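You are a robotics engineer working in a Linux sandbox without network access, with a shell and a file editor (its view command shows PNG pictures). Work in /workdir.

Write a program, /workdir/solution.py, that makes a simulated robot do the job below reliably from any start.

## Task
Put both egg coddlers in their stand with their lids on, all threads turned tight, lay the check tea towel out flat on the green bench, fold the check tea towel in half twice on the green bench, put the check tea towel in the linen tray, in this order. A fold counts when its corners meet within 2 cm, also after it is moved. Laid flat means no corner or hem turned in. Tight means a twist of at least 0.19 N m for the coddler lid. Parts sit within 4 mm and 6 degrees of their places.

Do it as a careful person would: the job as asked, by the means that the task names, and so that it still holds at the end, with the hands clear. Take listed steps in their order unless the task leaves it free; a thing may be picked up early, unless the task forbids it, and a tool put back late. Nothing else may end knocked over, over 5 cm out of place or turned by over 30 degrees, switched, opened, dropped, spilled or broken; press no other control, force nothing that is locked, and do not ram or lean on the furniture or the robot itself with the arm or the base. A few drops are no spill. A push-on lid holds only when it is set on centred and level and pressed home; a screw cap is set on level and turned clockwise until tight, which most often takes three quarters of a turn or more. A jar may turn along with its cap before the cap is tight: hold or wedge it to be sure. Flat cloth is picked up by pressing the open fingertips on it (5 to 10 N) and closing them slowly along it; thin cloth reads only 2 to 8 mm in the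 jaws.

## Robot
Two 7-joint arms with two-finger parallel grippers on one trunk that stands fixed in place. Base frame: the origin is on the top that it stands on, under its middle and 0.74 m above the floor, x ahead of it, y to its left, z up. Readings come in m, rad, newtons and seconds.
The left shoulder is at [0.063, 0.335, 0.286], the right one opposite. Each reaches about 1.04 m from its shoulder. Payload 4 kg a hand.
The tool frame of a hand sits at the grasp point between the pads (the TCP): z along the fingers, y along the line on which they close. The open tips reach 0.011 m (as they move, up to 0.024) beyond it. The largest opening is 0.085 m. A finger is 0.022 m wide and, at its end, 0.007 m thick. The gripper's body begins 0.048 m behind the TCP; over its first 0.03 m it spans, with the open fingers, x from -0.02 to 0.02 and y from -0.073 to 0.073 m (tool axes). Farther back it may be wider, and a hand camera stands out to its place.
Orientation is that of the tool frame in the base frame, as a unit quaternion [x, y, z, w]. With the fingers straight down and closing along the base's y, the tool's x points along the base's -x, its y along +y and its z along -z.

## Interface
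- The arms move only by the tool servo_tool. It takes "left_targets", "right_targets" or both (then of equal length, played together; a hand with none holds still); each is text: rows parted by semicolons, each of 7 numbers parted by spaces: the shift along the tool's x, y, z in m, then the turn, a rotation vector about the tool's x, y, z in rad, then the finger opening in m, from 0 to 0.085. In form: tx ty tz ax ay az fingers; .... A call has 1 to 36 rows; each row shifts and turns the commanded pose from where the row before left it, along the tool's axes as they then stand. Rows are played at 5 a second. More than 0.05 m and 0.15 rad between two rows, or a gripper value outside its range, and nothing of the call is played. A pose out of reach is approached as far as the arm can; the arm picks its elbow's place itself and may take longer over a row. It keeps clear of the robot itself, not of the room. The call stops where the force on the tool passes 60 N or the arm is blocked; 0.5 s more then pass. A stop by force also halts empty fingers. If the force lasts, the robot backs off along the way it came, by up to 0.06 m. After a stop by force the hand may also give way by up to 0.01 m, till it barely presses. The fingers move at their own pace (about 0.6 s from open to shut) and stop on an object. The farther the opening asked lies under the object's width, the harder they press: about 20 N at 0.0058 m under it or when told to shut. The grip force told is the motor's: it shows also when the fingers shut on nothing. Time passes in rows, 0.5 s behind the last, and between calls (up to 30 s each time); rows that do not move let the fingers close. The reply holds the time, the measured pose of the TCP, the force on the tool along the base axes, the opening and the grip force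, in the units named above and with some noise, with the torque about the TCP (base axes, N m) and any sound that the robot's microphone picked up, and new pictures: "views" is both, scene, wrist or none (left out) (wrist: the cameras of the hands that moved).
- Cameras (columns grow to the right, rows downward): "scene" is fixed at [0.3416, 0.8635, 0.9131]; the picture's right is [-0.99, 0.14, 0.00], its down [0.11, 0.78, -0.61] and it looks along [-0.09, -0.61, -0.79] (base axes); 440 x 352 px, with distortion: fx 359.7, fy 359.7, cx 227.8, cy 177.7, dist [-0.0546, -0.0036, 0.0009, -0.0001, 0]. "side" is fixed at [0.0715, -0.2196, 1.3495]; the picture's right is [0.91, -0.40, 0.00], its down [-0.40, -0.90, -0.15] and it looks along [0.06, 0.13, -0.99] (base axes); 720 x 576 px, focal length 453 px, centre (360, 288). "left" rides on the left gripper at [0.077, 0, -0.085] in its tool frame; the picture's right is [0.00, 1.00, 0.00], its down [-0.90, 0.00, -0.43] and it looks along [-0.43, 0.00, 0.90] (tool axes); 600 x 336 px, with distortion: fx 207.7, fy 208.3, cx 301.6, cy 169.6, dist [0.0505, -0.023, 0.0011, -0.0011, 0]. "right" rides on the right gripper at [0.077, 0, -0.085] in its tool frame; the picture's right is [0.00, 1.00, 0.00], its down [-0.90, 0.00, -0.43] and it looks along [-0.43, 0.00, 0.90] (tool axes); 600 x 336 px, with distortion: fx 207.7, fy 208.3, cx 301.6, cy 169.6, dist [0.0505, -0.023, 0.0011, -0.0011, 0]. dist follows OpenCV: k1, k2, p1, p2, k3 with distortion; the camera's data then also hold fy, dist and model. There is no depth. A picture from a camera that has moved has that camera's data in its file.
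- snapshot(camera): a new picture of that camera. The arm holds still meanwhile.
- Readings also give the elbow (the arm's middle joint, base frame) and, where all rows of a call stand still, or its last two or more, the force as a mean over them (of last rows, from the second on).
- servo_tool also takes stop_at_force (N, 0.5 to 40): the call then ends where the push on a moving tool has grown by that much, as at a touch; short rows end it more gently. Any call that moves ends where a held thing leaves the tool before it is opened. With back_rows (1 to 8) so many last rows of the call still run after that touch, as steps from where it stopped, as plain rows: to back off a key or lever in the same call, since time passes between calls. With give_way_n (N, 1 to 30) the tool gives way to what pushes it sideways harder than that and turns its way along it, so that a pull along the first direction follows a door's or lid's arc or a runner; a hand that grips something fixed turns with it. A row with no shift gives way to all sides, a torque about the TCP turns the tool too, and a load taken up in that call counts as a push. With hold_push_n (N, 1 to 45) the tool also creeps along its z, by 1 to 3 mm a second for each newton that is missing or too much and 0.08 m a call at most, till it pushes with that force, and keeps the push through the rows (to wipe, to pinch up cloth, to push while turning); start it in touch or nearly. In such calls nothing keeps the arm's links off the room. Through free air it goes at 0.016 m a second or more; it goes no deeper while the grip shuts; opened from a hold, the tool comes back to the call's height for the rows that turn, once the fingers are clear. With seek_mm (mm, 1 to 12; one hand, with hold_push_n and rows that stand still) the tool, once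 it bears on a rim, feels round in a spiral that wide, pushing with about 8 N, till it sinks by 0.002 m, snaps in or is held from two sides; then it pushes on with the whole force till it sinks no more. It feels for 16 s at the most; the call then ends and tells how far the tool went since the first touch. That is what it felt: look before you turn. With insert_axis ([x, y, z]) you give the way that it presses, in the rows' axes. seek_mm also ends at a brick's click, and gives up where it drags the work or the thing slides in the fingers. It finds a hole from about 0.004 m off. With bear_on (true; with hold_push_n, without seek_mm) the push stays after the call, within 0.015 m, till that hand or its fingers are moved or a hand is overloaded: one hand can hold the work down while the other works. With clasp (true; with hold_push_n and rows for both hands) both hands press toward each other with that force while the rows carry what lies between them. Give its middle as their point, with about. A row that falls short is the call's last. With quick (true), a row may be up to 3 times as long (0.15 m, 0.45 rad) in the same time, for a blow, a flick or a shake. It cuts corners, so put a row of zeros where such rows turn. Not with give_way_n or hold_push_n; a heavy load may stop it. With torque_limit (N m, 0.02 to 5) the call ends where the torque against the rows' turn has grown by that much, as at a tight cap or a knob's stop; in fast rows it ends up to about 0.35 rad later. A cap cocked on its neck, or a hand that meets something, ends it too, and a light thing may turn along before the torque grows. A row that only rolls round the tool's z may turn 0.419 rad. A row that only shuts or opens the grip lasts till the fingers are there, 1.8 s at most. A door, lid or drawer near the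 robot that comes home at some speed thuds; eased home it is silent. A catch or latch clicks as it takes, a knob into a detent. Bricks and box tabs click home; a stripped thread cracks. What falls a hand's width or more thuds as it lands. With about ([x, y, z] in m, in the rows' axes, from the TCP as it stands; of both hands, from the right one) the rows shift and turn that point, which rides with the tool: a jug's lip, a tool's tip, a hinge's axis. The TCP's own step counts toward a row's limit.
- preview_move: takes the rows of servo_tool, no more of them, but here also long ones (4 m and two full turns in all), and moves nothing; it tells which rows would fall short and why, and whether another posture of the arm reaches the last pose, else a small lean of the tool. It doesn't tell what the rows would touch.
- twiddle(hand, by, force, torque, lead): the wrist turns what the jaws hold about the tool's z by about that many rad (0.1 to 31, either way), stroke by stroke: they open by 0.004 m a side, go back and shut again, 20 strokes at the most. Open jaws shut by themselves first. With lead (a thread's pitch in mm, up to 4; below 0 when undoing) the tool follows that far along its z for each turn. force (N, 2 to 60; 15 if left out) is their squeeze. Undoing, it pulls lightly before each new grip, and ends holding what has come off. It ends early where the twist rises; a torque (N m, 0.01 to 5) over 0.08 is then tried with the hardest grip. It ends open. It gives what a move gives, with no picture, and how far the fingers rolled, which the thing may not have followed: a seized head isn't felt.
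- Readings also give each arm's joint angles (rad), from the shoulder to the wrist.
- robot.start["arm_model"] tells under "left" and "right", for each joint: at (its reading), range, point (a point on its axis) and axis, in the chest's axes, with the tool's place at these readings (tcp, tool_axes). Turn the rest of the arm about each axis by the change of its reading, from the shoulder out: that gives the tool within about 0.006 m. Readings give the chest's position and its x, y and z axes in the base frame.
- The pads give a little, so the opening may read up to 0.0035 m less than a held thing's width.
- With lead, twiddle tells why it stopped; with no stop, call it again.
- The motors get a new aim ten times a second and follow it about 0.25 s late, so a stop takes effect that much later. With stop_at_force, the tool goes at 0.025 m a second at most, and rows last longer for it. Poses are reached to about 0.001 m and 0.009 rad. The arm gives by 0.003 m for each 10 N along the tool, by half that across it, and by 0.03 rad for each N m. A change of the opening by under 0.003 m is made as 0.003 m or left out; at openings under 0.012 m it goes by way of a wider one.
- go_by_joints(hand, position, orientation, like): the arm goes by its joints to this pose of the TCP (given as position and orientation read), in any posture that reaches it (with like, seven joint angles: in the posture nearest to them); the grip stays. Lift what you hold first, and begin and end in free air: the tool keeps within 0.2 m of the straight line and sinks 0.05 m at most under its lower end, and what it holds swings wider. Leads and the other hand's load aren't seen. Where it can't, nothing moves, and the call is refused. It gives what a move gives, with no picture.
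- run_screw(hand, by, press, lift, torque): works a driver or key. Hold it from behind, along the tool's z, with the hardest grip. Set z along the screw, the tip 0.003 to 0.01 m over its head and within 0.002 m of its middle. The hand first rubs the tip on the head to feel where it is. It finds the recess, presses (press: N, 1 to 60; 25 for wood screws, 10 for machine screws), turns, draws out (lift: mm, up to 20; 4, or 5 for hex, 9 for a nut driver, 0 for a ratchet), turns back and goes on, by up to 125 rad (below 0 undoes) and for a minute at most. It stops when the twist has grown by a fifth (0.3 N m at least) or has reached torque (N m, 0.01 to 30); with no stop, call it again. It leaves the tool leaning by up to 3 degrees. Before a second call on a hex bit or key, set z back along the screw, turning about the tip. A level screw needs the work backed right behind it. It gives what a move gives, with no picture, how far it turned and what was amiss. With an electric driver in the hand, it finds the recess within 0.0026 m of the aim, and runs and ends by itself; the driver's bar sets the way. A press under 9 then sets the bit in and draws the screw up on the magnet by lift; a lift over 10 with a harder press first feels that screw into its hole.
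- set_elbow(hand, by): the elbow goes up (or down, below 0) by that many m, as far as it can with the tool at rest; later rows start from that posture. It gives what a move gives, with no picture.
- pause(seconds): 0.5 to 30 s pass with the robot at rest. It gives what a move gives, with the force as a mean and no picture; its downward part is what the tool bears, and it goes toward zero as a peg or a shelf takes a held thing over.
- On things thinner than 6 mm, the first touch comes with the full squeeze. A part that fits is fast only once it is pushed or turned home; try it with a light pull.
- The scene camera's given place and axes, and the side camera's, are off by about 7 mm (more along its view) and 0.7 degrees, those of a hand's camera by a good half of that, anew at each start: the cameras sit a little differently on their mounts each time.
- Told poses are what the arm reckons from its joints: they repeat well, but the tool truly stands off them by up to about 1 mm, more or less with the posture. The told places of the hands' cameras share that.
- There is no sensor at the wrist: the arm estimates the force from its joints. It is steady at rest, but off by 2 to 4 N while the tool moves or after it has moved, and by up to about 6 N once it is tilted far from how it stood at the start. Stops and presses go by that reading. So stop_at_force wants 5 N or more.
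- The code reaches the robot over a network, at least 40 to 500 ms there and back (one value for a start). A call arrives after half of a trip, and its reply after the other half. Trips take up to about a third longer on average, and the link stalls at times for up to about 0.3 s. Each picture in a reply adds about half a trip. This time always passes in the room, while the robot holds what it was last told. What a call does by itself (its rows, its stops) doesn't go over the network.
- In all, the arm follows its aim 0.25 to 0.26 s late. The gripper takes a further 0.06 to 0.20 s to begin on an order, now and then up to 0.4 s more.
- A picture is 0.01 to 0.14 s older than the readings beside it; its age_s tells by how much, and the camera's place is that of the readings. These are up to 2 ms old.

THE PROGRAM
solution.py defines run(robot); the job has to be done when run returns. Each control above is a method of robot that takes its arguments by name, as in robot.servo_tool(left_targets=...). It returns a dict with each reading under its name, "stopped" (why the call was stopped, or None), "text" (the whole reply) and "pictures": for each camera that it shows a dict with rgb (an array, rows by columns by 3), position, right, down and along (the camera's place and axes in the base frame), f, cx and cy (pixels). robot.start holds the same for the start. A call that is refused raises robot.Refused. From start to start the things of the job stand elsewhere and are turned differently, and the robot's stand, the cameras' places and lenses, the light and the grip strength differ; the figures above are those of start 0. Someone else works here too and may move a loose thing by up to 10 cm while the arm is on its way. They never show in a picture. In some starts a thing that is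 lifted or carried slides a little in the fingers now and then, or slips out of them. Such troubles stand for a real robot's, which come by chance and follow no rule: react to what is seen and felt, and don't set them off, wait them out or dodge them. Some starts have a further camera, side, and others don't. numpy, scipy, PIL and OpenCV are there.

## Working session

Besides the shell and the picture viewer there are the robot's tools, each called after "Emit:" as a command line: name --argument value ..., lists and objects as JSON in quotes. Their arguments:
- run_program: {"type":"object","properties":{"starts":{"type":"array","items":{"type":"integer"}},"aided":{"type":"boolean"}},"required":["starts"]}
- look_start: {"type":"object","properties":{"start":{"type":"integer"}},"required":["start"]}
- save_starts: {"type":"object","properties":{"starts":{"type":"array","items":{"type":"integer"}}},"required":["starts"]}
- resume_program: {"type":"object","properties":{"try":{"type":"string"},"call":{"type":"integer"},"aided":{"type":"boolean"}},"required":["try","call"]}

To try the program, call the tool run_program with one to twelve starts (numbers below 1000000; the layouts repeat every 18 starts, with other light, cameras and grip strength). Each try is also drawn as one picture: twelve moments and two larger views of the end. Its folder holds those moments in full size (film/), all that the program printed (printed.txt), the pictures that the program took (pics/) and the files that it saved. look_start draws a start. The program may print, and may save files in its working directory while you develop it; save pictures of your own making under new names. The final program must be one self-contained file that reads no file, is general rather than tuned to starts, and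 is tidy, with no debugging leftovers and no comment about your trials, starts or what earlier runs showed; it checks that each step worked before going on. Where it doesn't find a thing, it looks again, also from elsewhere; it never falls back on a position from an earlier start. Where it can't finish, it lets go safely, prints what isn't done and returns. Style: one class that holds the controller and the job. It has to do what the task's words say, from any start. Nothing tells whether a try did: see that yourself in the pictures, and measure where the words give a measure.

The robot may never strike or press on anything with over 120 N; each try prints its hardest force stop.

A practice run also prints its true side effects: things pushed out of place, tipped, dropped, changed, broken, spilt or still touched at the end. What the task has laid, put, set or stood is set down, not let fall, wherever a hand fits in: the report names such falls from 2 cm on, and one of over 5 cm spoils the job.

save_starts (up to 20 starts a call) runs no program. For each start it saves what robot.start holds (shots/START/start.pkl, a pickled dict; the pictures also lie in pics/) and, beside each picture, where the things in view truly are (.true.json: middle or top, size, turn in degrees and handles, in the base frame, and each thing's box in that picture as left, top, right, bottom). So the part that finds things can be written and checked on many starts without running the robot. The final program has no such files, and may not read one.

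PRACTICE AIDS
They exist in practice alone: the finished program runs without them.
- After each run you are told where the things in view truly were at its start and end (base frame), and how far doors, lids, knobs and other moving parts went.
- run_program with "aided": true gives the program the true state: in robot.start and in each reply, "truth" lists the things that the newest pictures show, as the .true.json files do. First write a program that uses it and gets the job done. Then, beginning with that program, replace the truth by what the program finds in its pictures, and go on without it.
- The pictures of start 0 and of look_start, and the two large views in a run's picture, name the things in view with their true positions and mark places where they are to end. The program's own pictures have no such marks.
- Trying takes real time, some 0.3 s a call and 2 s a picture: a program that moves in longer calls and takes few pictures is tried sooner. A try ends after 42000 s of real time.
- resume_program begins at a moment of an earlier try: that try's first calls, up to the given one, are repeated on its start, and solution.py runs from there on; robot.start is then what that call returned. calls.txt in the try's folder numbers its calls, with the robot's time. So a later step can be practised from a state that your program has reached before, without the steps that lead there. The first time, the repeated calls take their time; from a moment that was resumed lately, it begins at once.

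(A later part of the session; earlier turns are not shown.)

```bash
cd /workdir && cat src/00_head.py src/10_motion.py
```

```text
"""Close two egg coddlers and stand them in their stand; spread, fold and stow a tea towel.

A pose is the vector (x, y, z, yaw, tilt, roll). The hand camera sits on the side that yaw points to;
a positive tilt swings the fingers from straight down toward that side, a positive roll to its left.
"""
from contextlib import suppress

import cv2
import numpy as np
from scipy import ndimage, optimize
from scipy.spatial.transform import Rotation

HANDS = ("left", "right")
OPEN = 0.085
TO_WRIST = 0.31
SHOULDER = 0.286
MAST = ((0.0, 0.0, 0.025, 2.0), (0.0, 0.0, 0.055, 0.12))   # upright cylinders: x, y, radius, top

BENCH_DEPTH = 0.68
FAR = 1500                          # pixels this far out stand for what a camera cannot show
CELL = 0.004                        # grain of the maps of the bench
SURVEY = (((0.32, 0.14, 0.33, -1.57, 0.2), (0.4, 0.3, 0.33, 0, 0.15), (0.3, 0.3, 0.33, 1.57, 0.3),
           (0.24, 0.54, 0.33, 1.57, 0.15)),
          ((0.12, 0.62, 0.25, 1.57, 0), (0.42, 0.5, 0.25, 0, 0.1), (0.42, 0.1, 0.25, 0, 0.1)),
          ((0.3, 0.5, 0.22, 0.8, -0.1), (0.28, 0.12, 0.22, -0.8, -0.1), (0.36, -0.12, 0.3, -1.57, 0.3)))

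WELL, WELL_FLOOR = 0.036, 0.012     # a well's distance from the stand's middle, and its floor
LID_RESTS = 0.0525                  # height of a lid's lower edge while it rests loose on a jar
SEATED = 0.0897                     # the TCP is below this while it presses on a lid that is home
FEEL = 0.003 * np.array([(0, 0), (1, 0), (-1, 0), (0, 1), (0, -1)])   # where to feel for the way past a rim
SWEEP = 5.4                         # turn of one screwing stroke
BULK = {"jar": [(0.027, 0.058)], "lid": [(0.029, 0.013), (0.012, 0.035)],
        "coddler": [(0.029, 0.063), (0.012, 0.085)]}                      # radius and top
GRIPS = {"jar": (0.053, 0.028), "lid": (0.0236, 0.0155), "coddler": (0.0236, 0.065)}   # width, height of tips

LONG, SHORT = 0.432, 0.314          # the towel's sides
PITCH = 0.048                       # size of its checks
FINE = 0.002                        # grain of the map of the towel
TIP = 0.026                         # height of the TCP while the fingertips stand on cloth
BITE = 0.031                        # how far from a hem it is pinched
SKEW, JUT = 0.31, 0.049             # folded once, it lies this much askew, a corner this far over the bench's edge
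SLANT = 1.2                         # roll of a hand that takes a jutting corner
NIP = 0.05                          # opening of that hand
TRAY = np.array([0.1375, 0.1075])   # half of the tray's length and width


def wrap(angle):
    return (angle + np.pi) % (2 * np.pi) - np.pi


def heading(angle):
    return np.stack([np.cos(angle), np.sin(angle)], -1)


def bearing(vector):
    return np.arctan2(vector[..., 1], vector[..., 0])


def norm(vector):
    return np.linalg.norm(vector, axis=-1)


def unit(vector):
    return vector / norm(vector)[..., None]


def tool_axes(pose):
    """The tool's x, y and z as the columns of a matrix, for one pose or an array of them."""
    c, s = np.cos(pose[..., 3]), np.sin(pose[..., 3])
    ct, st = np.cos(pose[..., 4]), np.sin(pose[..., 4])
    x, y, z = (np.stack(axis, -1) for axis in ((ct * c, ct * s, st), (s, -c, 0 * c), (st * c, st * s, -ct)))
    cr, sr = np.cos(pose[..., 5:]), np.sin(pose[..., 5:])
    return np.stack([x, cr * y + sr * z, cr * z - sr * y], -1)


def stance(place, z=0.0, yaw=0.0, tilt=0.0):
    """The pose, or the poses, at these places."""
    place = np.asarray(place, float)
    return np.stack(np.broadcast_arrays(place[..., 0], place[..., 1], z, yaw, tilt, 0), -1)


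def leftward(vector):
    return vector[..., ::-1] * [-1, 1]


def raised(pose, by):
    return pose + stance((0, 0), by)


def at_height(pose, z):
    pose = np.array(pose, float)
    pose[..., 2] = z
    return pose


def blend(start, end, steps):
    """Evenly spaced states after start, up to end, along the last axis but one."""
    share = np.linspace(0, 1, steps + 1)[1:, None]
    return start[..., None, :] + share * (end - start)[..., None, :]


def tip_reach(gap):
    """How far the fingertips stand beyond the TCP at this opening."""
    return np.interp(gap, [0, 0.035, 0.058, OPEN], [0.027, 0.0255, 0.021, 0.012])


def hand_balls(gap):
    """Balls (x, y, z, radius) in the tool frame that cover the hand; the first two are the tips."""
    tip, half = tip_reach(gap), gap / 2
    pairs = [(0, half + 0.002, tip - 0.008, 0.008), (0, half + 0.005, tip - 0.026, 0.012),
             (0, half + 0.012, -0.035, 0.017), (0, max(half + 0.01, 0.04), -0.065, 0.021),
             (0, 0.015, -0.115, 0.04), (0.085, 0.033, -0.097, 0.022)]
    middle = [(0.08, 0, -0.097, 0.022), (0, 0, -0.07, 0.022)]
    middle += [(0, 0, -back, 0.047) for back in (0.16, 0.21, 0.26, TO_WRIST)]
    return np.array([(x, side * y, z, r) for x, y, z, r in pairs for side in (1, -1)] + middle)


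def cylinder_gap(balls, cylinders):
    """Distances between balls (..., 4) and upright cylinders (n, 4), as (..., n)."""
    across = norm(balls[..., None, :2] - cylinders[:, :2]) - cylinders[:, 2]
    above = balls[..., None, 2] - cylinders[:, 3]
    outside = np.hypot(np.maximum(across, 0), np.maximum(above, 0))
    return outside + np.minimum(np.maximum(across, above), 0) - balls[..., None, 3]


def grid(x0, x1, y0, y1, cell):
    """Places on the bench as a picture: rows run along x and columns along y."""
    return np.stack(np.meshgrid(np.arange(x0, x1, cell), np.arange(y0, y1, cell), indexing="ij"), -1)


def sample(image, pixels):
    return cv2.remap(image, pixels, None, cv2.INTER_LINEAR)


def largest(mask, weights=1):
    """The connected part of a mask that holds the most weight."""
    labels, count = ndimage.label(mask)
    sums = ndimage.sum_labels(mask * weights, labels, np.arange(count + 1))
    return (labels == np.argmax(sums)) & mask


def summit(values):
    """Row and column of the highest value, to a fraction, and that value (0 if it lies on the edge)."""
    row, column = np.unravel_index(np.argmax(values), values.shape)
    if not (0 < row < values.shape[0] - 1 and 0 < column < values.shape[1] - 1):
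        return np.array([row, column], float), 0.0
    lines = np.array([values[row - 1:row + 2, column], values[row, column - 1:column + 2]])
    return [row, column] + lines @ (-0.5, 0, 0.5) / (lines @ (-1, 2, -1) + 1e-9), values[row, column]


def body(*rings, core=(0, 0)):
    """Points of a convex body: level rings (radius, height), drawn out round a core of these half sizes."""
    out = heading((np.arange(32) + 0.5) * np.pi / 16)
    return np.vstack([np.c_[radius * out + np.sign(out) * core, np.full(32, z)] for radius, z in rings])


SHAPES = {"jar": body((0.0268, 0.02), (0.0268, 0.046), (0.0244, 0.0562)),
          "lid": body((0.028, 0.011), (0.0095, 0.0335)),
          "coddler": body((0.0268, 0.02), (0.0268, 0.046), (0.028, 0.061), (0.0095, 0.0835)),
          "stand": body((0.0305, 0.001), (0.0305, 0.0105), core=(0.0405, 0.005)),
          "tray": body((0.013, 0.001), (0.013, 0.027), core=(0.126, 0.095))}
LOOKS = {"jar": ("grey", 0.046), "lid": ("grey", 0.011), "coddler": ("grey", 0.058),
         "stand": ("brown", 0.01), "tray": ("tan", 0.025)}   # the layer that shows a thing, height of its outline


class Job:
    """The controller of the two arms, and the job that they do."""

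    def __init__(self, robot):
        self.robot = robot
        self.now = dict(robot.start)
        self.grip = {hand: OPEN for hand in HANDS}
        chest = np.array(self.now["chest position"])
        self.arms = {}
        for hand in HANDS:
            arm = {key: np.array(value, float) for key, value in robot.start["arm_model"][hand].items()}
            arm["point"] += chest
            arm["tcp"] += chest
            arm["axis"] /= norm(arm["axis"])[:, None]
            arm["tool_axes"] = Rotation.from_matrix(arm["tool_axes"].T).as_matrix()
            self.arms[hand] = arm
        self.base = {hand: self.arms[hand]["point"][0, :2] for hand in HANDS}
        self.mount = {hand: np.zeros(6) for hand in HANDS}
        self.bench = {"back": -0.1, "front": 0.7}
        self.things, self.settled, self.cloth, self.overview = [], [], np.zeros((0, 2)), []
        self.taken = self.towel = self.tray_home = self.folds = self.margin = None
        self.lane, self.lane_clear, self.misses, self.pulls, self.draws = 0.0, False, 0, 0, []
        self.chance = np.random.default_rng(0)

    # ------------------------------------------------------------------ readings and rows

    def call(self, control, **arguments):
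        try:
            reply = getattr(self.robot, control)(**arguments)
        except self.robot.Refused as refusal:
            raise RuntimeError(f"the robot refused {control}: {refusal}") from refusal
        self.now.update(reply)
        return reply

    def pose(self, hand):
        axes = Rotation.from_quat(self.now[hand + "_orientation"]).as_matrix()
        return np.r_[self.now[hand + "_position"], bearing(axes[:, 0]), np.arcsin(axes[2, 0]),
                     np.arctan2(-axes[2, 1], -axes[2, 2])]

    def gap(self, hand):
        return self.now[hand + "_finger_gap"]

    def play(self, paths, grips=None, **options):
        """Play one row for each pose of the hands' paths. Returns why it stopped, or None."""
        texts = {}
        for hand, path in paths.items():
            places = np.vstack([self.now[hand + "_position"], path[:, :3]])
            turns = Rotation.concatenate([Rotation.from_quat(self.now[hand + "_orientation"]),
                                          Rotation.from_matrix(tool_axes(path))])
            back = turns[:-1].inv()
            openings = np.broadcast_to((grips or {}).get(hand, self.grip[hand]), len(path))
            rows = np.c_[back.apply(np.diff(places, axis=0)), (back * turns[1:]).as_rotvec(), openings]
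            texts[hand] = [" ".join(f"{value:.5f}" for value in row) for row in rows]
            self.grip[hand] = float(openings[-1])
        for first in range(0, len(path), 36):
            targets = {hand + "_targets": "; ".join(rows[first:first + 36]) for hand, rows in texts.items()}
            stopped = self.call("servo_tool", **targets, **options)["stopped"]
            if stopped:
                return stopped
        return None

    def roll(self, hand, turns, grips, **options):
        """Rows that stay in place and only roll about the fingers or work them."""
        turns, grips = np.broadcast_arrays(turns, grips)
        self.grip[hand] = float(grips[-1])
        rows = "; ".join(f"0 0 0 0 0 {turn:.4f} {grip:.4f}" for turn, grip in zip(turns, grips))
        return self.call("servo_tool", **{hand + "_targets": rows}, **options)["stopped"]

    def fingers(self, hand, opening):
        self.roll(hand, [0], opening)
        return self.gap(hand)

    def paced(self, corners, step=0.042, ease=False):
        """Rows along the lines through the hands' corners, all hands keeping time."""
        lines = {}
        for hand, way in corners.items():
            lines[hand] = np.vstack([self.pose(hand), way])
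            lines[hand][0, 3] = lines[hand][1, 3] - wrap(lines[hand][1, 3] - lines[hand][0, 3])
        moves = np.stack([np.diff(line, axis=0) for line in lines.values()])
        effort = np.maximum(norm(moves[..., :3]) / step, norm(moves[..., 3:]) / 0.135).max(0)
        clock = np.r_[0, np.cumsum(effort + 1e-6)]
        share = np.linspace(0, 1, int(clock[-1] * (1.5 if ease else 1)) + 2)[1:]
        ticks = clock[-1] * (share ** 2 * (3 - 2 * share) if ease else share)
        return {hand: np.stack([np.interp(ticks, clock, column) for column in line.T], -1)
                for hand, line in lines.items()}

    def move(self, hand, way, grip=None, step=0.042, **options):
        """Go in straight lines through one pose or several. Returns why it stopped, or None."""
        return self.play(self.paced({hand: way}, step), None if grip is None else {hand: grip}, **options)

    def arrives(self, hand, way, **options):
        """Move through free air. False if the hand is stopped or falls short."""
        stopped = self.move(hand, way, **options)
        return not stopped and norm(self.pose(hand)[:3] - np.atleast_2d(way)[-1, :3]) < 0.012

    def go(self, hand, way, **options):
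        if not self.arrives(hand, way, **options):
            raise RuntimeError(f"the {hand} hand did not arrive")

    # ------------------------------------------------------------------ planning

    def chain(self, hand, angles):
        """Joint points, joint axes, TCP and tool axes for a batch of joint angles."""
        arm = self.arms[hand]
        turn, shift = np.tile(np.eye(3), (len(angles), 1, 1)), np.zeros((len(angles), 3))
        points, axes = [], []
        for point, axis, angle in zip(arm["point"], arm["axis"], (angles - arm["at"]).T):
            points.append(turn @ point + shift)
            axes.append(turn @ axis)
            turn = turn @ Rotation.from_rotvec(angle[:, None] * axis).as_matrix()
            shift = points[-1] - turn @ point
        return np.stack(points, 1), np.stack(axes, 1), turn @ arm["tcp"] + shift, turn @ arm["tool_axes"]

    def arm_balls(self, hand, angles, gap):
        """Balls that cover the hand, then the forearm, then the upper arm, in the base frame."""
        points, _, tcp, axes = self.chain(hand, angles)
        local = hand_balls(gap)
        centres = np.concatenate([tcp[:, None] + local[:, :3] @ axes.transpose(0, 2, 1),
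                                  blend(points[:, 5], points[:, 3], 4), blend(points[:, 3], points[:, 1], 5)], 1)
        radii = np.r_[local[:, 3], [0.05] * 9]
        return np.concatenate([centres, np.broadcast_to(radii[:, None], centres.shape[:2] + (1,))], -1)

    def follow(self, hand, paths, angles=None):
        """Joint angles along a batch of paths, as the servo would find them, and what they miss by."""
        angles = np.broadcast_to(self.now[hand + "_joint angles"] if angles is None else angles, (len(paths), 7))
        course, misses, limits = [], [], self.arms[hand]["range"]
        for poses in paths.transpose(1, 0, 2):
            for _ in range(3):
                points, axes, tcp, turned = self.chain(hand, angles)
                twist = Rotation.from_matrix(tool_axes(poses) @ turned.transpose(0, 2, 1)).as_rotvec()
                error = np.c_[poses[:, :3] - tcp, twist]
                slopes = np.concatenate([np.cross(axes, tcp[:, None] - points), axes], -1)
                square = slopes.transpose(0, 2, 1) @ slopes + 1e-4 * np.eye(6)
                ease = np.clip(angles, limits[:, 0] + 0.25, limits[:, 1] - 0.25) - angles
                rest = error[..., None] - slopes.transpose(0, 2, 1) @ ease[..., None]
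                angles = angles + np.clip(ease + (slopes @ np.linalg.solve(square, rest))[..., 0], -0.4, 0.4)
            course.append(angles)
            misses.append(norm(error[:, :3]))
        return np.stack(course, 1), np.stack(misses, 1)

    def slack(self, hand, paths, gap=None, skip=(), angles=None, beside=None):
        """For each path, the least room (m) that it leaves to joint limits, the robot and the things.

        beside holds the joint angles of the other arm along the paths, if that moves too.
        """
        course, misses = self.follow(hand, paths, angles)
        limits = self.arms[hand]["range"]
        rooms = [0.12 * np.minimum(course - limits[:, 0], limits[:, 1] - course).min(-1),
                 0.12 * (course[..., 3] - 0.35), 0.05 - 10 * misses]
        balls = self.arm_balls(hand, course.reshape(-1, 7), self.grip[hand] if gap is None else gap)
        balls = balls.reshape(course.shape[:2] + (-1, 4))
        other = HANDS[hand == "left"]
        fixed = np.array(MAST + ((*self.base[other], 0.05, 0.35),))
        rooms.append(cylinder_gap(balls, fixed).min((-1, -2)) - 0.012)
        rooms.append(cylinder_gap(balls[:, :, :-7], np.array([(*self.base[hand], 0.05, 0.35)])).min((-1, -2)) - 0.012)
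        rooms.append((balls[..., 0] - balls[..., 3]).min(-1) - self.bench["back"] - 0.01)
        aloft = np.maximum(balls[..., 2] + 0.01, balls[..., 0] - self.bench["front"]) - balls[..., 3]
        rooms.append(aloft[..., 2:].min(-1))
        things = [cylinder for thing in self.things if not any(thing is one for one in skip)
                  for cylinder in self.cylinders(thing)]
        if things:
            rooms.append(2 * cylinder_gap(balls, np.array(things)).min((-1, -2)))
        if beside is None:
            theirs = self.arm_balls(other, np.array([self.now[other + "_joint angles"]]), self.grip[other])[0]
        else:
            theirs = self.arm_balls(other, beside.reshape(-1, 7), gap).reshape(course.shape[:2] + (1, -1, 4))
        apart = norm(balls[..., None, :3] - theirs[..., :3]) - balls[..., None, 3] - theirs[..., 3]
        rooms = np.array(rooms + [apart.min((-1, -2)) - 0.012])
        if angles is None:      # a tight spot that the arm is in already must not keep it from leaving
            rooms -= np.minimum(rooms[..., :1] - 0.01, 0) * np.linspace(1, 0, rooms.shape[-1])
        return np.min(rooms, axis=(0, 2))

    def twist(self, hand, poses):
        """How far the hand is turned in these poses from the way that its arm points."""
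        return wrap(poses[..., 3] - bearing(poses[..., :2] - self.base[hand]))

    def routes(self, hand, start, goals, over, varied=False):
        """Paths from start to the goals: up to the height over, round the arm's base, and down.

        Varied ones, but for the first, swerve to the arm's own side and time their parts by chance.
        """
        start, goals = np.broadcast_arrays(start, goals)
        ends = []
        for pose in (start, goals):
            away = pose[..., :2] - self.base[hand]
            ends.append(np.stack([norm(away), bearing(away), np.maximum(pose[..., 2], over),
                                  self.twist(hand, pose), pose[..., 4], pose[..., 5]], -1))
        share, swerve = np.linspace(0, 1, 17)[:, None], 0
        if varied:
            amount = np.linspace(0, 1, len(goals))[:, None, None] ** 0.5
            late, early = 0.4 * amount * self.chance.random((2, len(goals), 1, 6))
            swerve = amount * self.chance.random(late.shape) * np.sin(np.pi * share)
            swerve *= (0.08, np.sign(self.base[hand][1]), 0.1, 0, 0, 0)
            share = np.clip((share - late) / (1 - late - early), 0, 1)
        polar = ends[0][..., None, :] + share * (ends[1] - ends[0])[..., None, :] + swerve
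        arc = np.concatenate([self.base[hand] + polar[..., :1] * heading(polar[..., 1]), polar[..., 2:]], -1)
        arc[..., 3] += polar[..., 1]
        first, last = arc[..., 0, :], arc[..., -1, :]
        return np.concatenate([blend(at_height(first, start[..., 2]), first, 3), arc[..., 1:, :],
                               blend(last, at_height(last, goals[..., 2]), 5)], -2)

    def pick_route(self, hand, goals, over, gap=None, skip=(), merit=0.0):
        """The best of the routes to several goals that would all do, or None if none is free."""
        start = self.pose(hand)
        paths = self.routes(hand, start, goals, over)
        room = self.slack(hand, paths, gap, skip)
        turning = norm(paths[:, -1, 3:] - paths[:, 0, 3:])
        best = np.argmax(np.minimum(room, 0.03) + np.where(room > 0, merit - 0.002 * turning, -1))
        return paths[best] if room[best] > 0 else None

    def elbow_up(self, hand, pose):
        """Joint angles that reach a pose with the elbow up."""
        azimuth, sense = bearing(pose[:2] - self.base[hand]), np.sign(self.arms[hand]["axis"][0, 2])
        seed = [sense * azimuth, 0.4, 0, 1.8, 0, 1.0, sense * wrap(pose[3] - azimuth)]
        return self.follow(hand, np.tile(pose, (1, 4, 1)), np.array(seed))[0][0, -1]

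    def rest(self, hand):
        return stance(self.base[hand] + [0.32, 0], 0.33, 0, 0.15)

    def unwind(self, hand, pose):
        """Go by the joints to a pose in free air, into the posture with the elbow up."""
        self.call("go_by_joints", hand=hand, position=pose[:3].tolist(), like=self.elbow_up(hand, pose).tolist(),
                  orientation=Rotation.from_matrix(tool_axes(pose)).as_quat().tolist())

    def lift_elbow(self, hand, slump=0.01):
        """Bring an elbow that has swung sideways, and so sunk by more than slump, back up.

        An upright upper arm picks up a twist instead, which is taken out.
        """
        for _ in range(2):
            points = self.chain(hand, np.array([self.now[hand + "_joint angles"]]))[0][0]
            line = unit(points[5] - points[1])
            out = points[3] - points[1] - line * (line @ (points[3] - points[1]))
            missing = norm(out) * norm(line[:2]) - out[2]
            if missing > slump:
                self.call("set_elbow", hand=hand, by=min(float(missing) + 0.005, 0.3))
            if missing < 0.3:
                break
        _, lean, twist = np.abs(self.now[hand + "_joint angles"][:3])
        if lean < 0.35 and twist > 0.7 and self.pose(hand)[2] > 0.05:
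            with suppress(RuntimeError):
                self.unwind(hand, self.pose(hand))

    def planned(self, hand, plan):
        """The path that plan() gives from here or, failing that, from a fresh posture."""
        self.lift_elbow(hand, 0.07)
        path = plan()
        if path is None:
            here = self.pose(hand)
            away = here[:2] - self.base[hand]
            fresh = stance(self.base[hand] + away * max(1, 0.32 / norm(away)), max(here[2], 0.22), bearing(away))
            self.move(hand, self.routes(hand, here, fresh, 0.22))
            self.unwind(hand, fresh)
            path = plan()
        return path

    def travel(self, hand, goals, grip=None, over=0.2, needed=True):
        """Take the empty hand through the air to one of these poses, the earlier ones preferred."""
        goals = np.atleast_2d(goals)
        if norm(self.pose(hand)[:3] - goals[0, :3]) < 0.005 and abs(wrap(self.pose(hand)[3] - goals[0, 3])) < 0.05:
            return True
        merit = -0.003 * np.arange(len(goals))
        path = self.planned(hand, lambda: self.pick_route(hand, goals, over, grip, merit=merit))
        there = path is not None and self.arrives(hand, path, grip=grip)
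        if needed and not there:
            raise RuntimeError(f"the {hand} hand finds no free way")
        return there

    def park(self, hand):
        side = np.sign(self.base[hand][1])
        self.travel(hand, self.rest(hand) + stance((0, side * 0.05)), grip=OPEN)
        self.lift_elbow(hand)
```

```bash
cd /workdir && cat src/20_camera.py
```

```text
    # ------------------------------------------------------------------ cameras

    def look(self, hand):
        """A new picture from this hand's camera."""
        picture = dict(self.call("snapshot", camera=hand)["pictures"][hand])
        picture.update(hand=hand, gaps={side: self.gap(side) for side in HANDS},
                       angles={side: np.array([self.now[side + "_joint angles"]]) for side in HANDS})
        return self.develop(picture)

    def develop(self, picture):
        """Add to a picture where the robot does not hide the view, and its colours against the bench's."""
        rgb = picture["rgb"].astype(np.float32)
        height, width = rgb.shape[:2]
        origin, rays = self.rays(picture, grid(1.5, height, 1.5, width, 4)[..., ::-1])
        balls = [self.arm_balls(side, picture["angles"][side], picture["gaps"][side])[0] for side in HANDS]
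        for x, y, radius, top in MAST + tuple((*self.base[side], 0.05, 0.3) for side in HANDS):
            balls.append([(x, y, z, radius + 0.006) for z in np.arange(0.02, min(top, 0.6), radius * 0.8)])
        balls = np.vstack(balls)
        offsets = balls[:, :3] - origin
        reach = norm(offsets) ** 2 - (balls[:, 3] + 0.003) ** 2
        hidden = (rays @ offsets[reach > 0.001].T > np.sqrt(reach[reach > 0.001])).any(-1)
        hidden = np.uint8(cv2.resize(np.float32(hidden), (width, height)) > 0.2)
        dark = np.uint8(cv2.blur(rgb.max(-1), (3, 3)) < 0.45 * np.percentile(rgb[..., 1], 75))
        hidden = cv2.dilate(hidden | dark & cv2.dilate(hidden, np.ones((41, 41))), np.ones((5, 5))) > 0
        level = np.log(cv2.GaussianBlur(rgb, (0, 0), 0.6) + 8)
        tint = level[..., ::2] - level[..., 1:2]
        clear = tint[~hidden][::5]
        green = np.median(clear[clear @ (0.6, 0.4) < np.percentile(clear @ (0.6, 0.4), 12)], axis=0)
        for _ in range(3):
            green = np.median(clear[norm(clear - green) < 0.09], axis=0)
        tint -= green
        pale, warm = tint @ np.float32([0.6, 0.8]), tint @ np.float32([0.8, -0.6])
        picture.update(seen=np.float32(~hidden), light=level[..., 1], pale=pale, warm=warm,
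                       grey=np.clip(pale / 0.2, 0, 1) * np.clip((0.4 - warm) / 0.2, 0, 1),
                       brown=np.clip(warm / 0.7, 0, 1), tan=np.clip((warm - 0.5 * pale) / 0.3, 0, 1))
        return picture

    def camera(self, picture):
        """The camera's place and axes, with the error of its mount taken out."""
        axes = np.array([picture["right"], picture["down"], picture["along"]]).T
        mount = self.mount[picture["hand"]]
        return picture["position"] + axes @ mount[:3], axes @ Rotation.from_rotvec(mount[3:]).as_matrix()

    def project(self, picture, points):
        """Pixels of points in the base frame; far outside the picture for what it cannot show."""
        origin, axes = self.camera(picture)
        local = (points - origin) @ axes
        x, y = np.moveaxis(local[..., :2] / np.maximum(local[..., 2:], 1e-3), -1, 0)
        k1, k2, p1, p2, k3 = picture.get("dist", [0] * 5)
        r2 = np.minimum(x * x + y * y, 2.8)
        bulge = 1 + r2 * (k1 + r2 * (k2 + r2 * k3))
        u = picture["cx"] + picture["f"] * (x * bulge + 2 * p1 * x * y + p2 * (r2 + 2 * x * x))
        v = picture["cy"] + picture.get("fy", picture["f"]) * (y * bulge + p1 * (r2 + 2 * y * y) + 2 * p2 * x * y)
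        return np.clip(np.stack([u, v], -1), -FAR, FAR).astype(np.float32)

    def rays(self, picture, pixels):
        """The camera's place, and the unit directions in which these pixels look."""
        lens = np.array([[picture["f"], 0, picture["cx"]], [0, picture.get("fy", picture["f"]), picture["cy"]],
                         [0, 0, 1]])
        flat = cv2.undistortPoints(np.float64(pixels).reshape(-1, 1, 2), lens, np.float64(picture.get("dist", [0] * 5)))
        origin, axes = self.camera(picture)
        rays = np.c_[flat[:, 0], np.ones(len(flat))] @ axes.T
        return origin, (rays / norm(rays)[:, None]).reshape(pixels.shape[:-1] + (3,))

    def from_above(self, picture, places, z, *layers):
        """Whether each of a grid of places at height z is in view, and the named layers there."""
        pixels = self.project(picture, np.dstack([places, np.full(places.shape[:2], z)]))
        return [sample(picture["seen"], pixels) > 0.99] + [sample(picture[layer], pixels) for layer in layers]

    def calibrate(self, pictures):
        """Find the error of a hand camera's mount from marks that several pictures show. False if they are few."""
        hand, cell, half, play = pictures[0]["hand"], 0.0015, 9, 12
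        places = grid(0.1, 0.56, -0.4, 0.6, cell)
        views = [self.from_above(picture, places, 0.012, "light", "warm", "pale") for picture in pictures]
        whole = [cv2.erode(np.uint8(view[0]), np.ones((2 * half + 7,) * 2)) for view in views]
        views = [np.dstack(view[1:]) for view in views]
        on_bench, tracks = self.inside_bench(places) > 0.02, []
        for first, view in enumerate(views):
            matt = cv2.dilate(np.uint8((view[..., 1] > 0.12) & (view[..., 2] > 0.17) & on_bench), np.ones((9, 9)))
            marks = cv2.goodFeaturesToTrack(view[..., 0].copy(), 60, 0.02, 7, mask=whole[first] & matt, blockSize=5)
            for column, row in np.int32([] if marks is None else marks[:, 0]):
                patch = view[row - half:row + half + 1, column - half:column + half + 1]
                track = np.full((len(views), 2), np.nan)
                for index, other in enumerate(views):
                    reach = half + play
                    if min(row, column) < reach or not whole[index][row, column]:
                        continue
                    window = other[row - reach:row + reach + 1, column - reach:column + reach + 1]
                    match = cv2.matchTemplate(window, patch, cv2.TM_CCOEFF_NORMED)
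                    spot, score = summit(match)
                    if score > 0.8:
                        place = np.r_[places[row, column] + (spot - play) * cell, 0.012]
                        track[index] = self.project(pictures[index], place)
                if np.isfinite(track[:, 0]).sum() > 1:
                    tracks.append(track)
        if len(tracks) < 20:
            return False
        found = np.isfinite(tracks)[..., :1]
        tracks = np.where(found, tracks, 100.0)
        spread = np.repeat([0.003, 0.005], 3)

        def misfit(mount):
            self.mount[hand] = mount * spread
            origins, rays = zip(*(self.rays(picture, tracks[:, index]) for index, picture in enumerate(pictures)))
            origins, rays = np.array(origins), np.stack(rays, 1)
            across = (np.eye(3) - rays[..., None] * rays[..., None, :]) * found[..., None]
            points = np.linalg.solve(across.sum(1), (across @ origins[..., None]).sum(1))[:, None, :, 0]
            misses = (across @ (points - origins)[..., None])[..., 0] / norm(points - origins)[..., None]
            misses = misses[found[..., 0]].ravel() / 0.002
            return np.r_[np.sign(misses) * np.sqrt(np.log1p(misses ** 2)), 2 * mount]

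        self.mount[hand] = optimize.least_squares(misfit, np.zeros(6)).x * spread
        return True

    @staticmethod
    def points(thing):
        return Rotation.from_rotvec([0, 0, thing["yaw"]]).apply(SHAPES[thing["kind"]]) + [*thing["at"], thing["z"]]

    def contrast(self, picture, thing, state, offset):
        """How sharply the picture changes from thing to bench at each seen point of its outline."""
        pixels = self.project(picture, self.points(dict(thing, at=state[:2], yaw=state[2])))
        if abs(pixels).max() == FAR:
            return np.zeros(0)
        hull = cv2.convexHull(pixels)[:, 0]
        hull = np.vstack([hull, hull[:1]])
        along = np.r_[0, np.cumsum(norm(np.diff(hull, axis=0)))]
        rim = np.stack([np.interp(np.arange(72) / 72 * along[-1], along, line) for line in hull.T], -1)
        out = (np.roll(rim, -1, 0) - np.roll(rim, 1, 0))[:, ::-1] * [1, -1]
        sides = np.float32(rim + np.array([-offset, offset])[:, None, None] * out / (norm(out)[:, None] + 1e-9))
        inside, outside = sample(picture[LOOKS[thing["kind"]][0]], sides)
        return (inside - outside)[sample(picture["seen"], sides).min(0) > 0.99]

    def fit(self, thing, pictures):
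        """Move a thing's outline to where it fits the pictures best. Returns how well it does, up to 1."""
        free = 3 if thing["kind"] in ("stand", "tray") else 2
        state = np.r_[thing["at"], thing["yaw"]]
        scale = np.array([1, 1, 12])[:free]

        def edges(values, offset):
            return np.concatenate([self.contrast(picture, thing, np.r_[values, state[free:]], offset)
                                   for picture in pictures])

        if thing["kind"] == "tray":
            shifts = np.pad(grid(-0.03, 0.031, -0.03, 0.031, 0.006).reshape(-1, 2), ((0, 0), (0, 1)))
            state = max(state + shifts, key=lambda values: np.sum(edges(values, 4)))
        for offset, step in ((4, 0.006), (1.6, 0.002)):
            simplex = state[:free] + np.vstack([np.zeros(free), step * np.diag(scale)])
            state[:free] = optimize.minimize(lambda values: -np.sum(edges(values, offset)), state[:free],
                                             method="Nelder-Mead",
                                             options=dict(initial_simplex=simplex, xatol=1e-4, fatol=1)).x
        thing.update(at=state[:2].copy(), yaw=state[2])
        found = edges(state[:free], 2.5)
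        return found.sum() / max(len(found), 50)

    # ------------------------------------------------------------------ finding things

    def mosaic(self, pictures, places, z, layer):
        """The mean of a layer over the pictures that show each place, and how many do."""
        seen, values = np.array([self.from_above(picture, places, z, layer) for picture in pictures]).swapaxes(0, 1)
        return (seen * values).sum(0) / np.maximum(seen.sum(0), 1), seen.sum(0)

    def measure_bench(self, pictures):
        places = grid(0.26, 0.7, -0.8, 0.9, CELL)
        pale, count = self.mosaic(pictures, places, 0, "pale")
        bare = (np.hypot(pale, self.mosaic(pictures, places, 0, "warm")[0]) < 0.11) & (count > 0)
        bare = ndimage.binary_opening(bare, np.ones((9, 9)))
        front, ys = places[bare.sum(1) > 60, 0, 0].max() - 0.007, places[0, bare.any(0), 1]
        self.bench = {"back": front - BENCH_DEPTH, "front": front, "right": ys.min() + 0.008, "left": ys.max() - 0.008}

    def inside_bench(self, places):
        """How far these places lie inside the bench's edges."""
        x, y = places[..., 0], places[..., 1]
        return np.min([x - self.bench["back"], self.bench["front"] - x,
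                       y - self.bench["right"], self.bench["left"] - y], axis=0)

    def search(self, kind, pictures, most):
        """Up to this many things of a kind that the pictures may show, each with its score."""
        places = grid(-0.3, 0.7, -0.8, 0.9, CELL)
        layer, z = LOOKS[kind]
        evidence, count = self.mosaic(pictures, places, z, layer)
        known = np.float32((self.inside_bench(places) > 0.005) & (count > 0))
        evidence = np.float32(evidence * known)
        yaws = np.arange(0, np.pi, np.pi / 24) if kind in ("stand", "tray") else [0.0]
        half = int(norm(SHAPES[kind][:, :2]).max() / CELL) + 6
        responses = []
        for yaw in yaws:
            inside = np.zeros((2 * half + 1,) * 2, np.uint8)
            outline = self.points(dict(kind=kind, at=(0, 0), z=0, yaw=yaw))[:, 1::-1] / CELL + half
            cv2.fillConvexPoly(inside, cv2.convexHull(np.int32(outline.round())), 1)
            ring = cv2.dilate(inside, np.ones((9, 9))) - cv2.dilate(inside, np.ones((3, 3)))
            if kind == "tray":      # only its wall shows for sure
                inside -= cv2.erode(inside, np.ones((9, 9)))
            within, around = (cv2.filter2D(evidence, -1, part / part.sum())
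                              / np.maximum(cv2.filter2D(known, -1, part / part.sum()), least)
                              for part, least in ((inside, 0.65), (ring, 0.4)))
            responses.append(within - around)
        response, best_yaw = np.max(responses, axis=0), np.argmax(responses, axis=0)
        found = []
        while len(found) < most and response.max() > 0.12:
            index = np.unravel_index(np.argmax(response), response.shape)
            response[norm(places - places[index]) < 0.04] = 0
            thing = dict(kind=kind, at=places[index], z=0.0, yaw=yaws[best_yaw[index]])
            if kind in ("jar", "coddler") and any(norm(thing["at"] - well) < 0.02 for well in self.wells()):
                thing["z"] = WELL_FLOOR
            self.fit(thing, pictures)
            thing["score"] = self.likeness(thing, pictures)
            found.append(thing)
        return found

    def likeness(self, thing, pictures):
        """High where the outline shows nearly all round. A dark middle is a jar's mouth, and no lid."""
        state = np.r_[thing["at"], thing["yaw"]]
        edges = np.concatenate([self.contrast(picture, thing, state, 2.5) for picture in pictures])
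        if len(edges) < 20:
            return 0.0
        score = (edges.mean() + np.percentile(edges, 25)) / 2 * min(1, len(edges) / 72)
        if thing["kind"] in ("lid", "coddler"):
            top = body((0.012, BULK[thing["kind"]][0][1]), (0.055, 0)).reshape(2, -1, 3) + [*thing["at"], thing["z"]]
            shades = []
            for picture in pictures:
                pixels = self.project(picture, top)
                if sample(picture["seen"], pixels).mean() > 0.85:
                    shades.append(np.diff(np.median(sample(picture["light"], pixels), axis=1))[0])
            score -= 0.5 * max(0, np.mean(shades or [0]) - 0.3)
        return score

    def cloth_map(self, pictures, places):
        """Where the towel lies: the largest pale patch with red marks on it."""
        pale, warm = (self.mosaic(pictures, places, 0.008, layer)[0] for layer in ("pale", "warm"))
        patches = ndimage.binary_opening((pale > 0.08) & (warm < pale + 0.12) & (self.inside_bench(places) > 0.005),
                                         iterations=round(0.012 / (places[1, 0, 0] - places[0, 0, 0])))
        return ndimage.binary_fill_holes(largest(patches, (pale > 0.15) & (warm > 0.08)))

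    def sort_out(self, pictures):
        """Tell from the pictures where the stand, the tray, the towel and the coddlers' parts are."""
        places = grid(-0.3, 0.7, -0.8, 0.9, CELL)
        cloth = self.cloth_map(pictures, places)
        self.cloth = places[::2, ::2][cloth[::2, ::2]]
        self.things = self.settled + [thing for kind in ("tray", "stand")[:1 if self.settled else 2]
                                      for thing in self.search(kind, pictures, 1) if thing["score"] > 0.15]
        guesses = [thing for kind in ("jar", "lid", "coddler") for thing in self.search(kind, pictures, 7)]
        small = []
        for thing in sorted(guesses, key=lambda thing: -thing["score"]):
            if thing["score"] > 0.18 and all(norm(thing["at"] - one["at"]) > 0.045 for one in small + self.settled[1:]):
                small.append(thing)
        self.things += [thing for thing in small if thing["kind"] != "lid"][:2 - len(self.find("coddler"))]
        self.things += [thing for thing in small if thing["kind"] == "lid"][:len(self.find("jar"))]

    def find(self, kind):
        return [thing for thing in self.things if thing["kind"] == kind]

    def wells(self):
        return [stand["at"] + side * WELL * heading(stand["yaw"]) for stand in self.find("stand") for side in (-1, 1)]

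    def all_found(self):
        closed = len(self.find("coddler"))
        return ([len(self.find(kind)) for kind in ("stand", "tray", "jar", "lid")] == [1, 1, 2 - closed, 2 - closed]
                and len(self.cloth) > 0)

    def view_from(self, hand, poses):
        """Pictures from those of the poses that the hand can get to."""
        pictures = []
        for pose in poses:
            if self.travel(hand, np.r_[pose, 0], needed=False):
                pictures.append(self.look(hand))
        return pictures

    def get_ready(self):
        """Bring both arms into their working posture, and calibrate their cameras on the towel."""
        self.overview = []
        for hand in reversed(HANDS):
            self.unwind(hand, self.rest(hand))
            self.overview.append(self.look(hand))
        self.measure_bench(self.overview)
        places = grid(-0.3, 0.7, -0.8, 0.9, CELL)
        cloth = self.cloth_map(self.overview, places)
        middle = places[cloth].mean(0) if cloth.any() else np.array([0.3, 0.0])
        for hand, first in zip(reversed(HANDS), self.overview):
            outward = bearing(middle - self.base[hand])
            pictures = [first]
            for height in (0.2, 0.25):
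                for turn, tilt, aside in ((-1.5, 0.45, 0.03), (0, -0.1, -0.02), (1.5, 0.45, 0.03), (0, 0.7, 0.12)):
                    if self.travel(hand, self.viewpoints(middle, height, outward + turn, tilt, aside), needed=False):
                        pictures.append(self.look(hand))
                if self.calibrate(pictures):
                    break
            if hand == "right":
                self.park(hand)

    @staticmethod
    def viewpoints(place, height, yaw, tilt, short):
        """Poses of about this yaw, best first, whose TCP stays this far short of being above the place."""
        yaws = yaw + np.array([0, 0.3, -0.3, 0.6, -0.6])
        return stance(place - short * heading(yaws), height, yaws, tilt)

    def survey(self):
        """Find everything on the bench, from more and more sides till nothing is missing."""
        self.park("right")
        pictures = [self.look("right")]
        for poses in SURVEY:
            pictures += self.view_from("left", poses)
            self.measure_bench(pictures + self.overview)
            self.sort_out(pictures)
            if self.all_found():
                return
        raise RuntimeError("some of the things cannot be found")

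    def hide(self, picture, things):
        """Count the parts of a picture that show the floor, or these things, as unseen."""
        height, width = picture["seen"].shape
        origin, rays = self.rays(picture, grid(1.5, height, 1.5, width, 4)[..., ::-1])
        inside = self.inside_bench(origin + origin[2] * rays / np.maximum(-rays[..., 2:], 0.01))
        picture["seen"] *= cv2.resize(inside, (width, height)) > -0.006
        hidden = np.zeros((height, width), np.uint8)
        for thing in things:
            hull = cv2.convexHull(self.project(picture, self.points(thing)))
            if abs(hull).max() < FAR:
                cv2.fillConvexPoly(hidden, np.int32(hull), 1)
        picture["seen"] *= 1 - cv2.dilate(hidden, np.ones((7, 7)))

    def locate(self, thing, picture, held=None):
        """Sharpen a thing's place from a close picture. It has to be where it was thought to be."""
        self.hide(picture, [other for other in self.things + [held] if other and other["kind"] in BULK
                            and norm(other["at"] - thing["at"]) > 0.02 and not (self.taken and other is self.taken[0])])
        seen = dict(thing)
        if self.fit(seen, [picture]) < 0.15 or norm(seen["at"] - thing["at"]) > 0.015:
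            self.settled = [] if thing["kind"] == "stand" else self.settled
            raise RuntimeError(f"the {thing['kind']} is not where it was")
        thing.update(seen)
```

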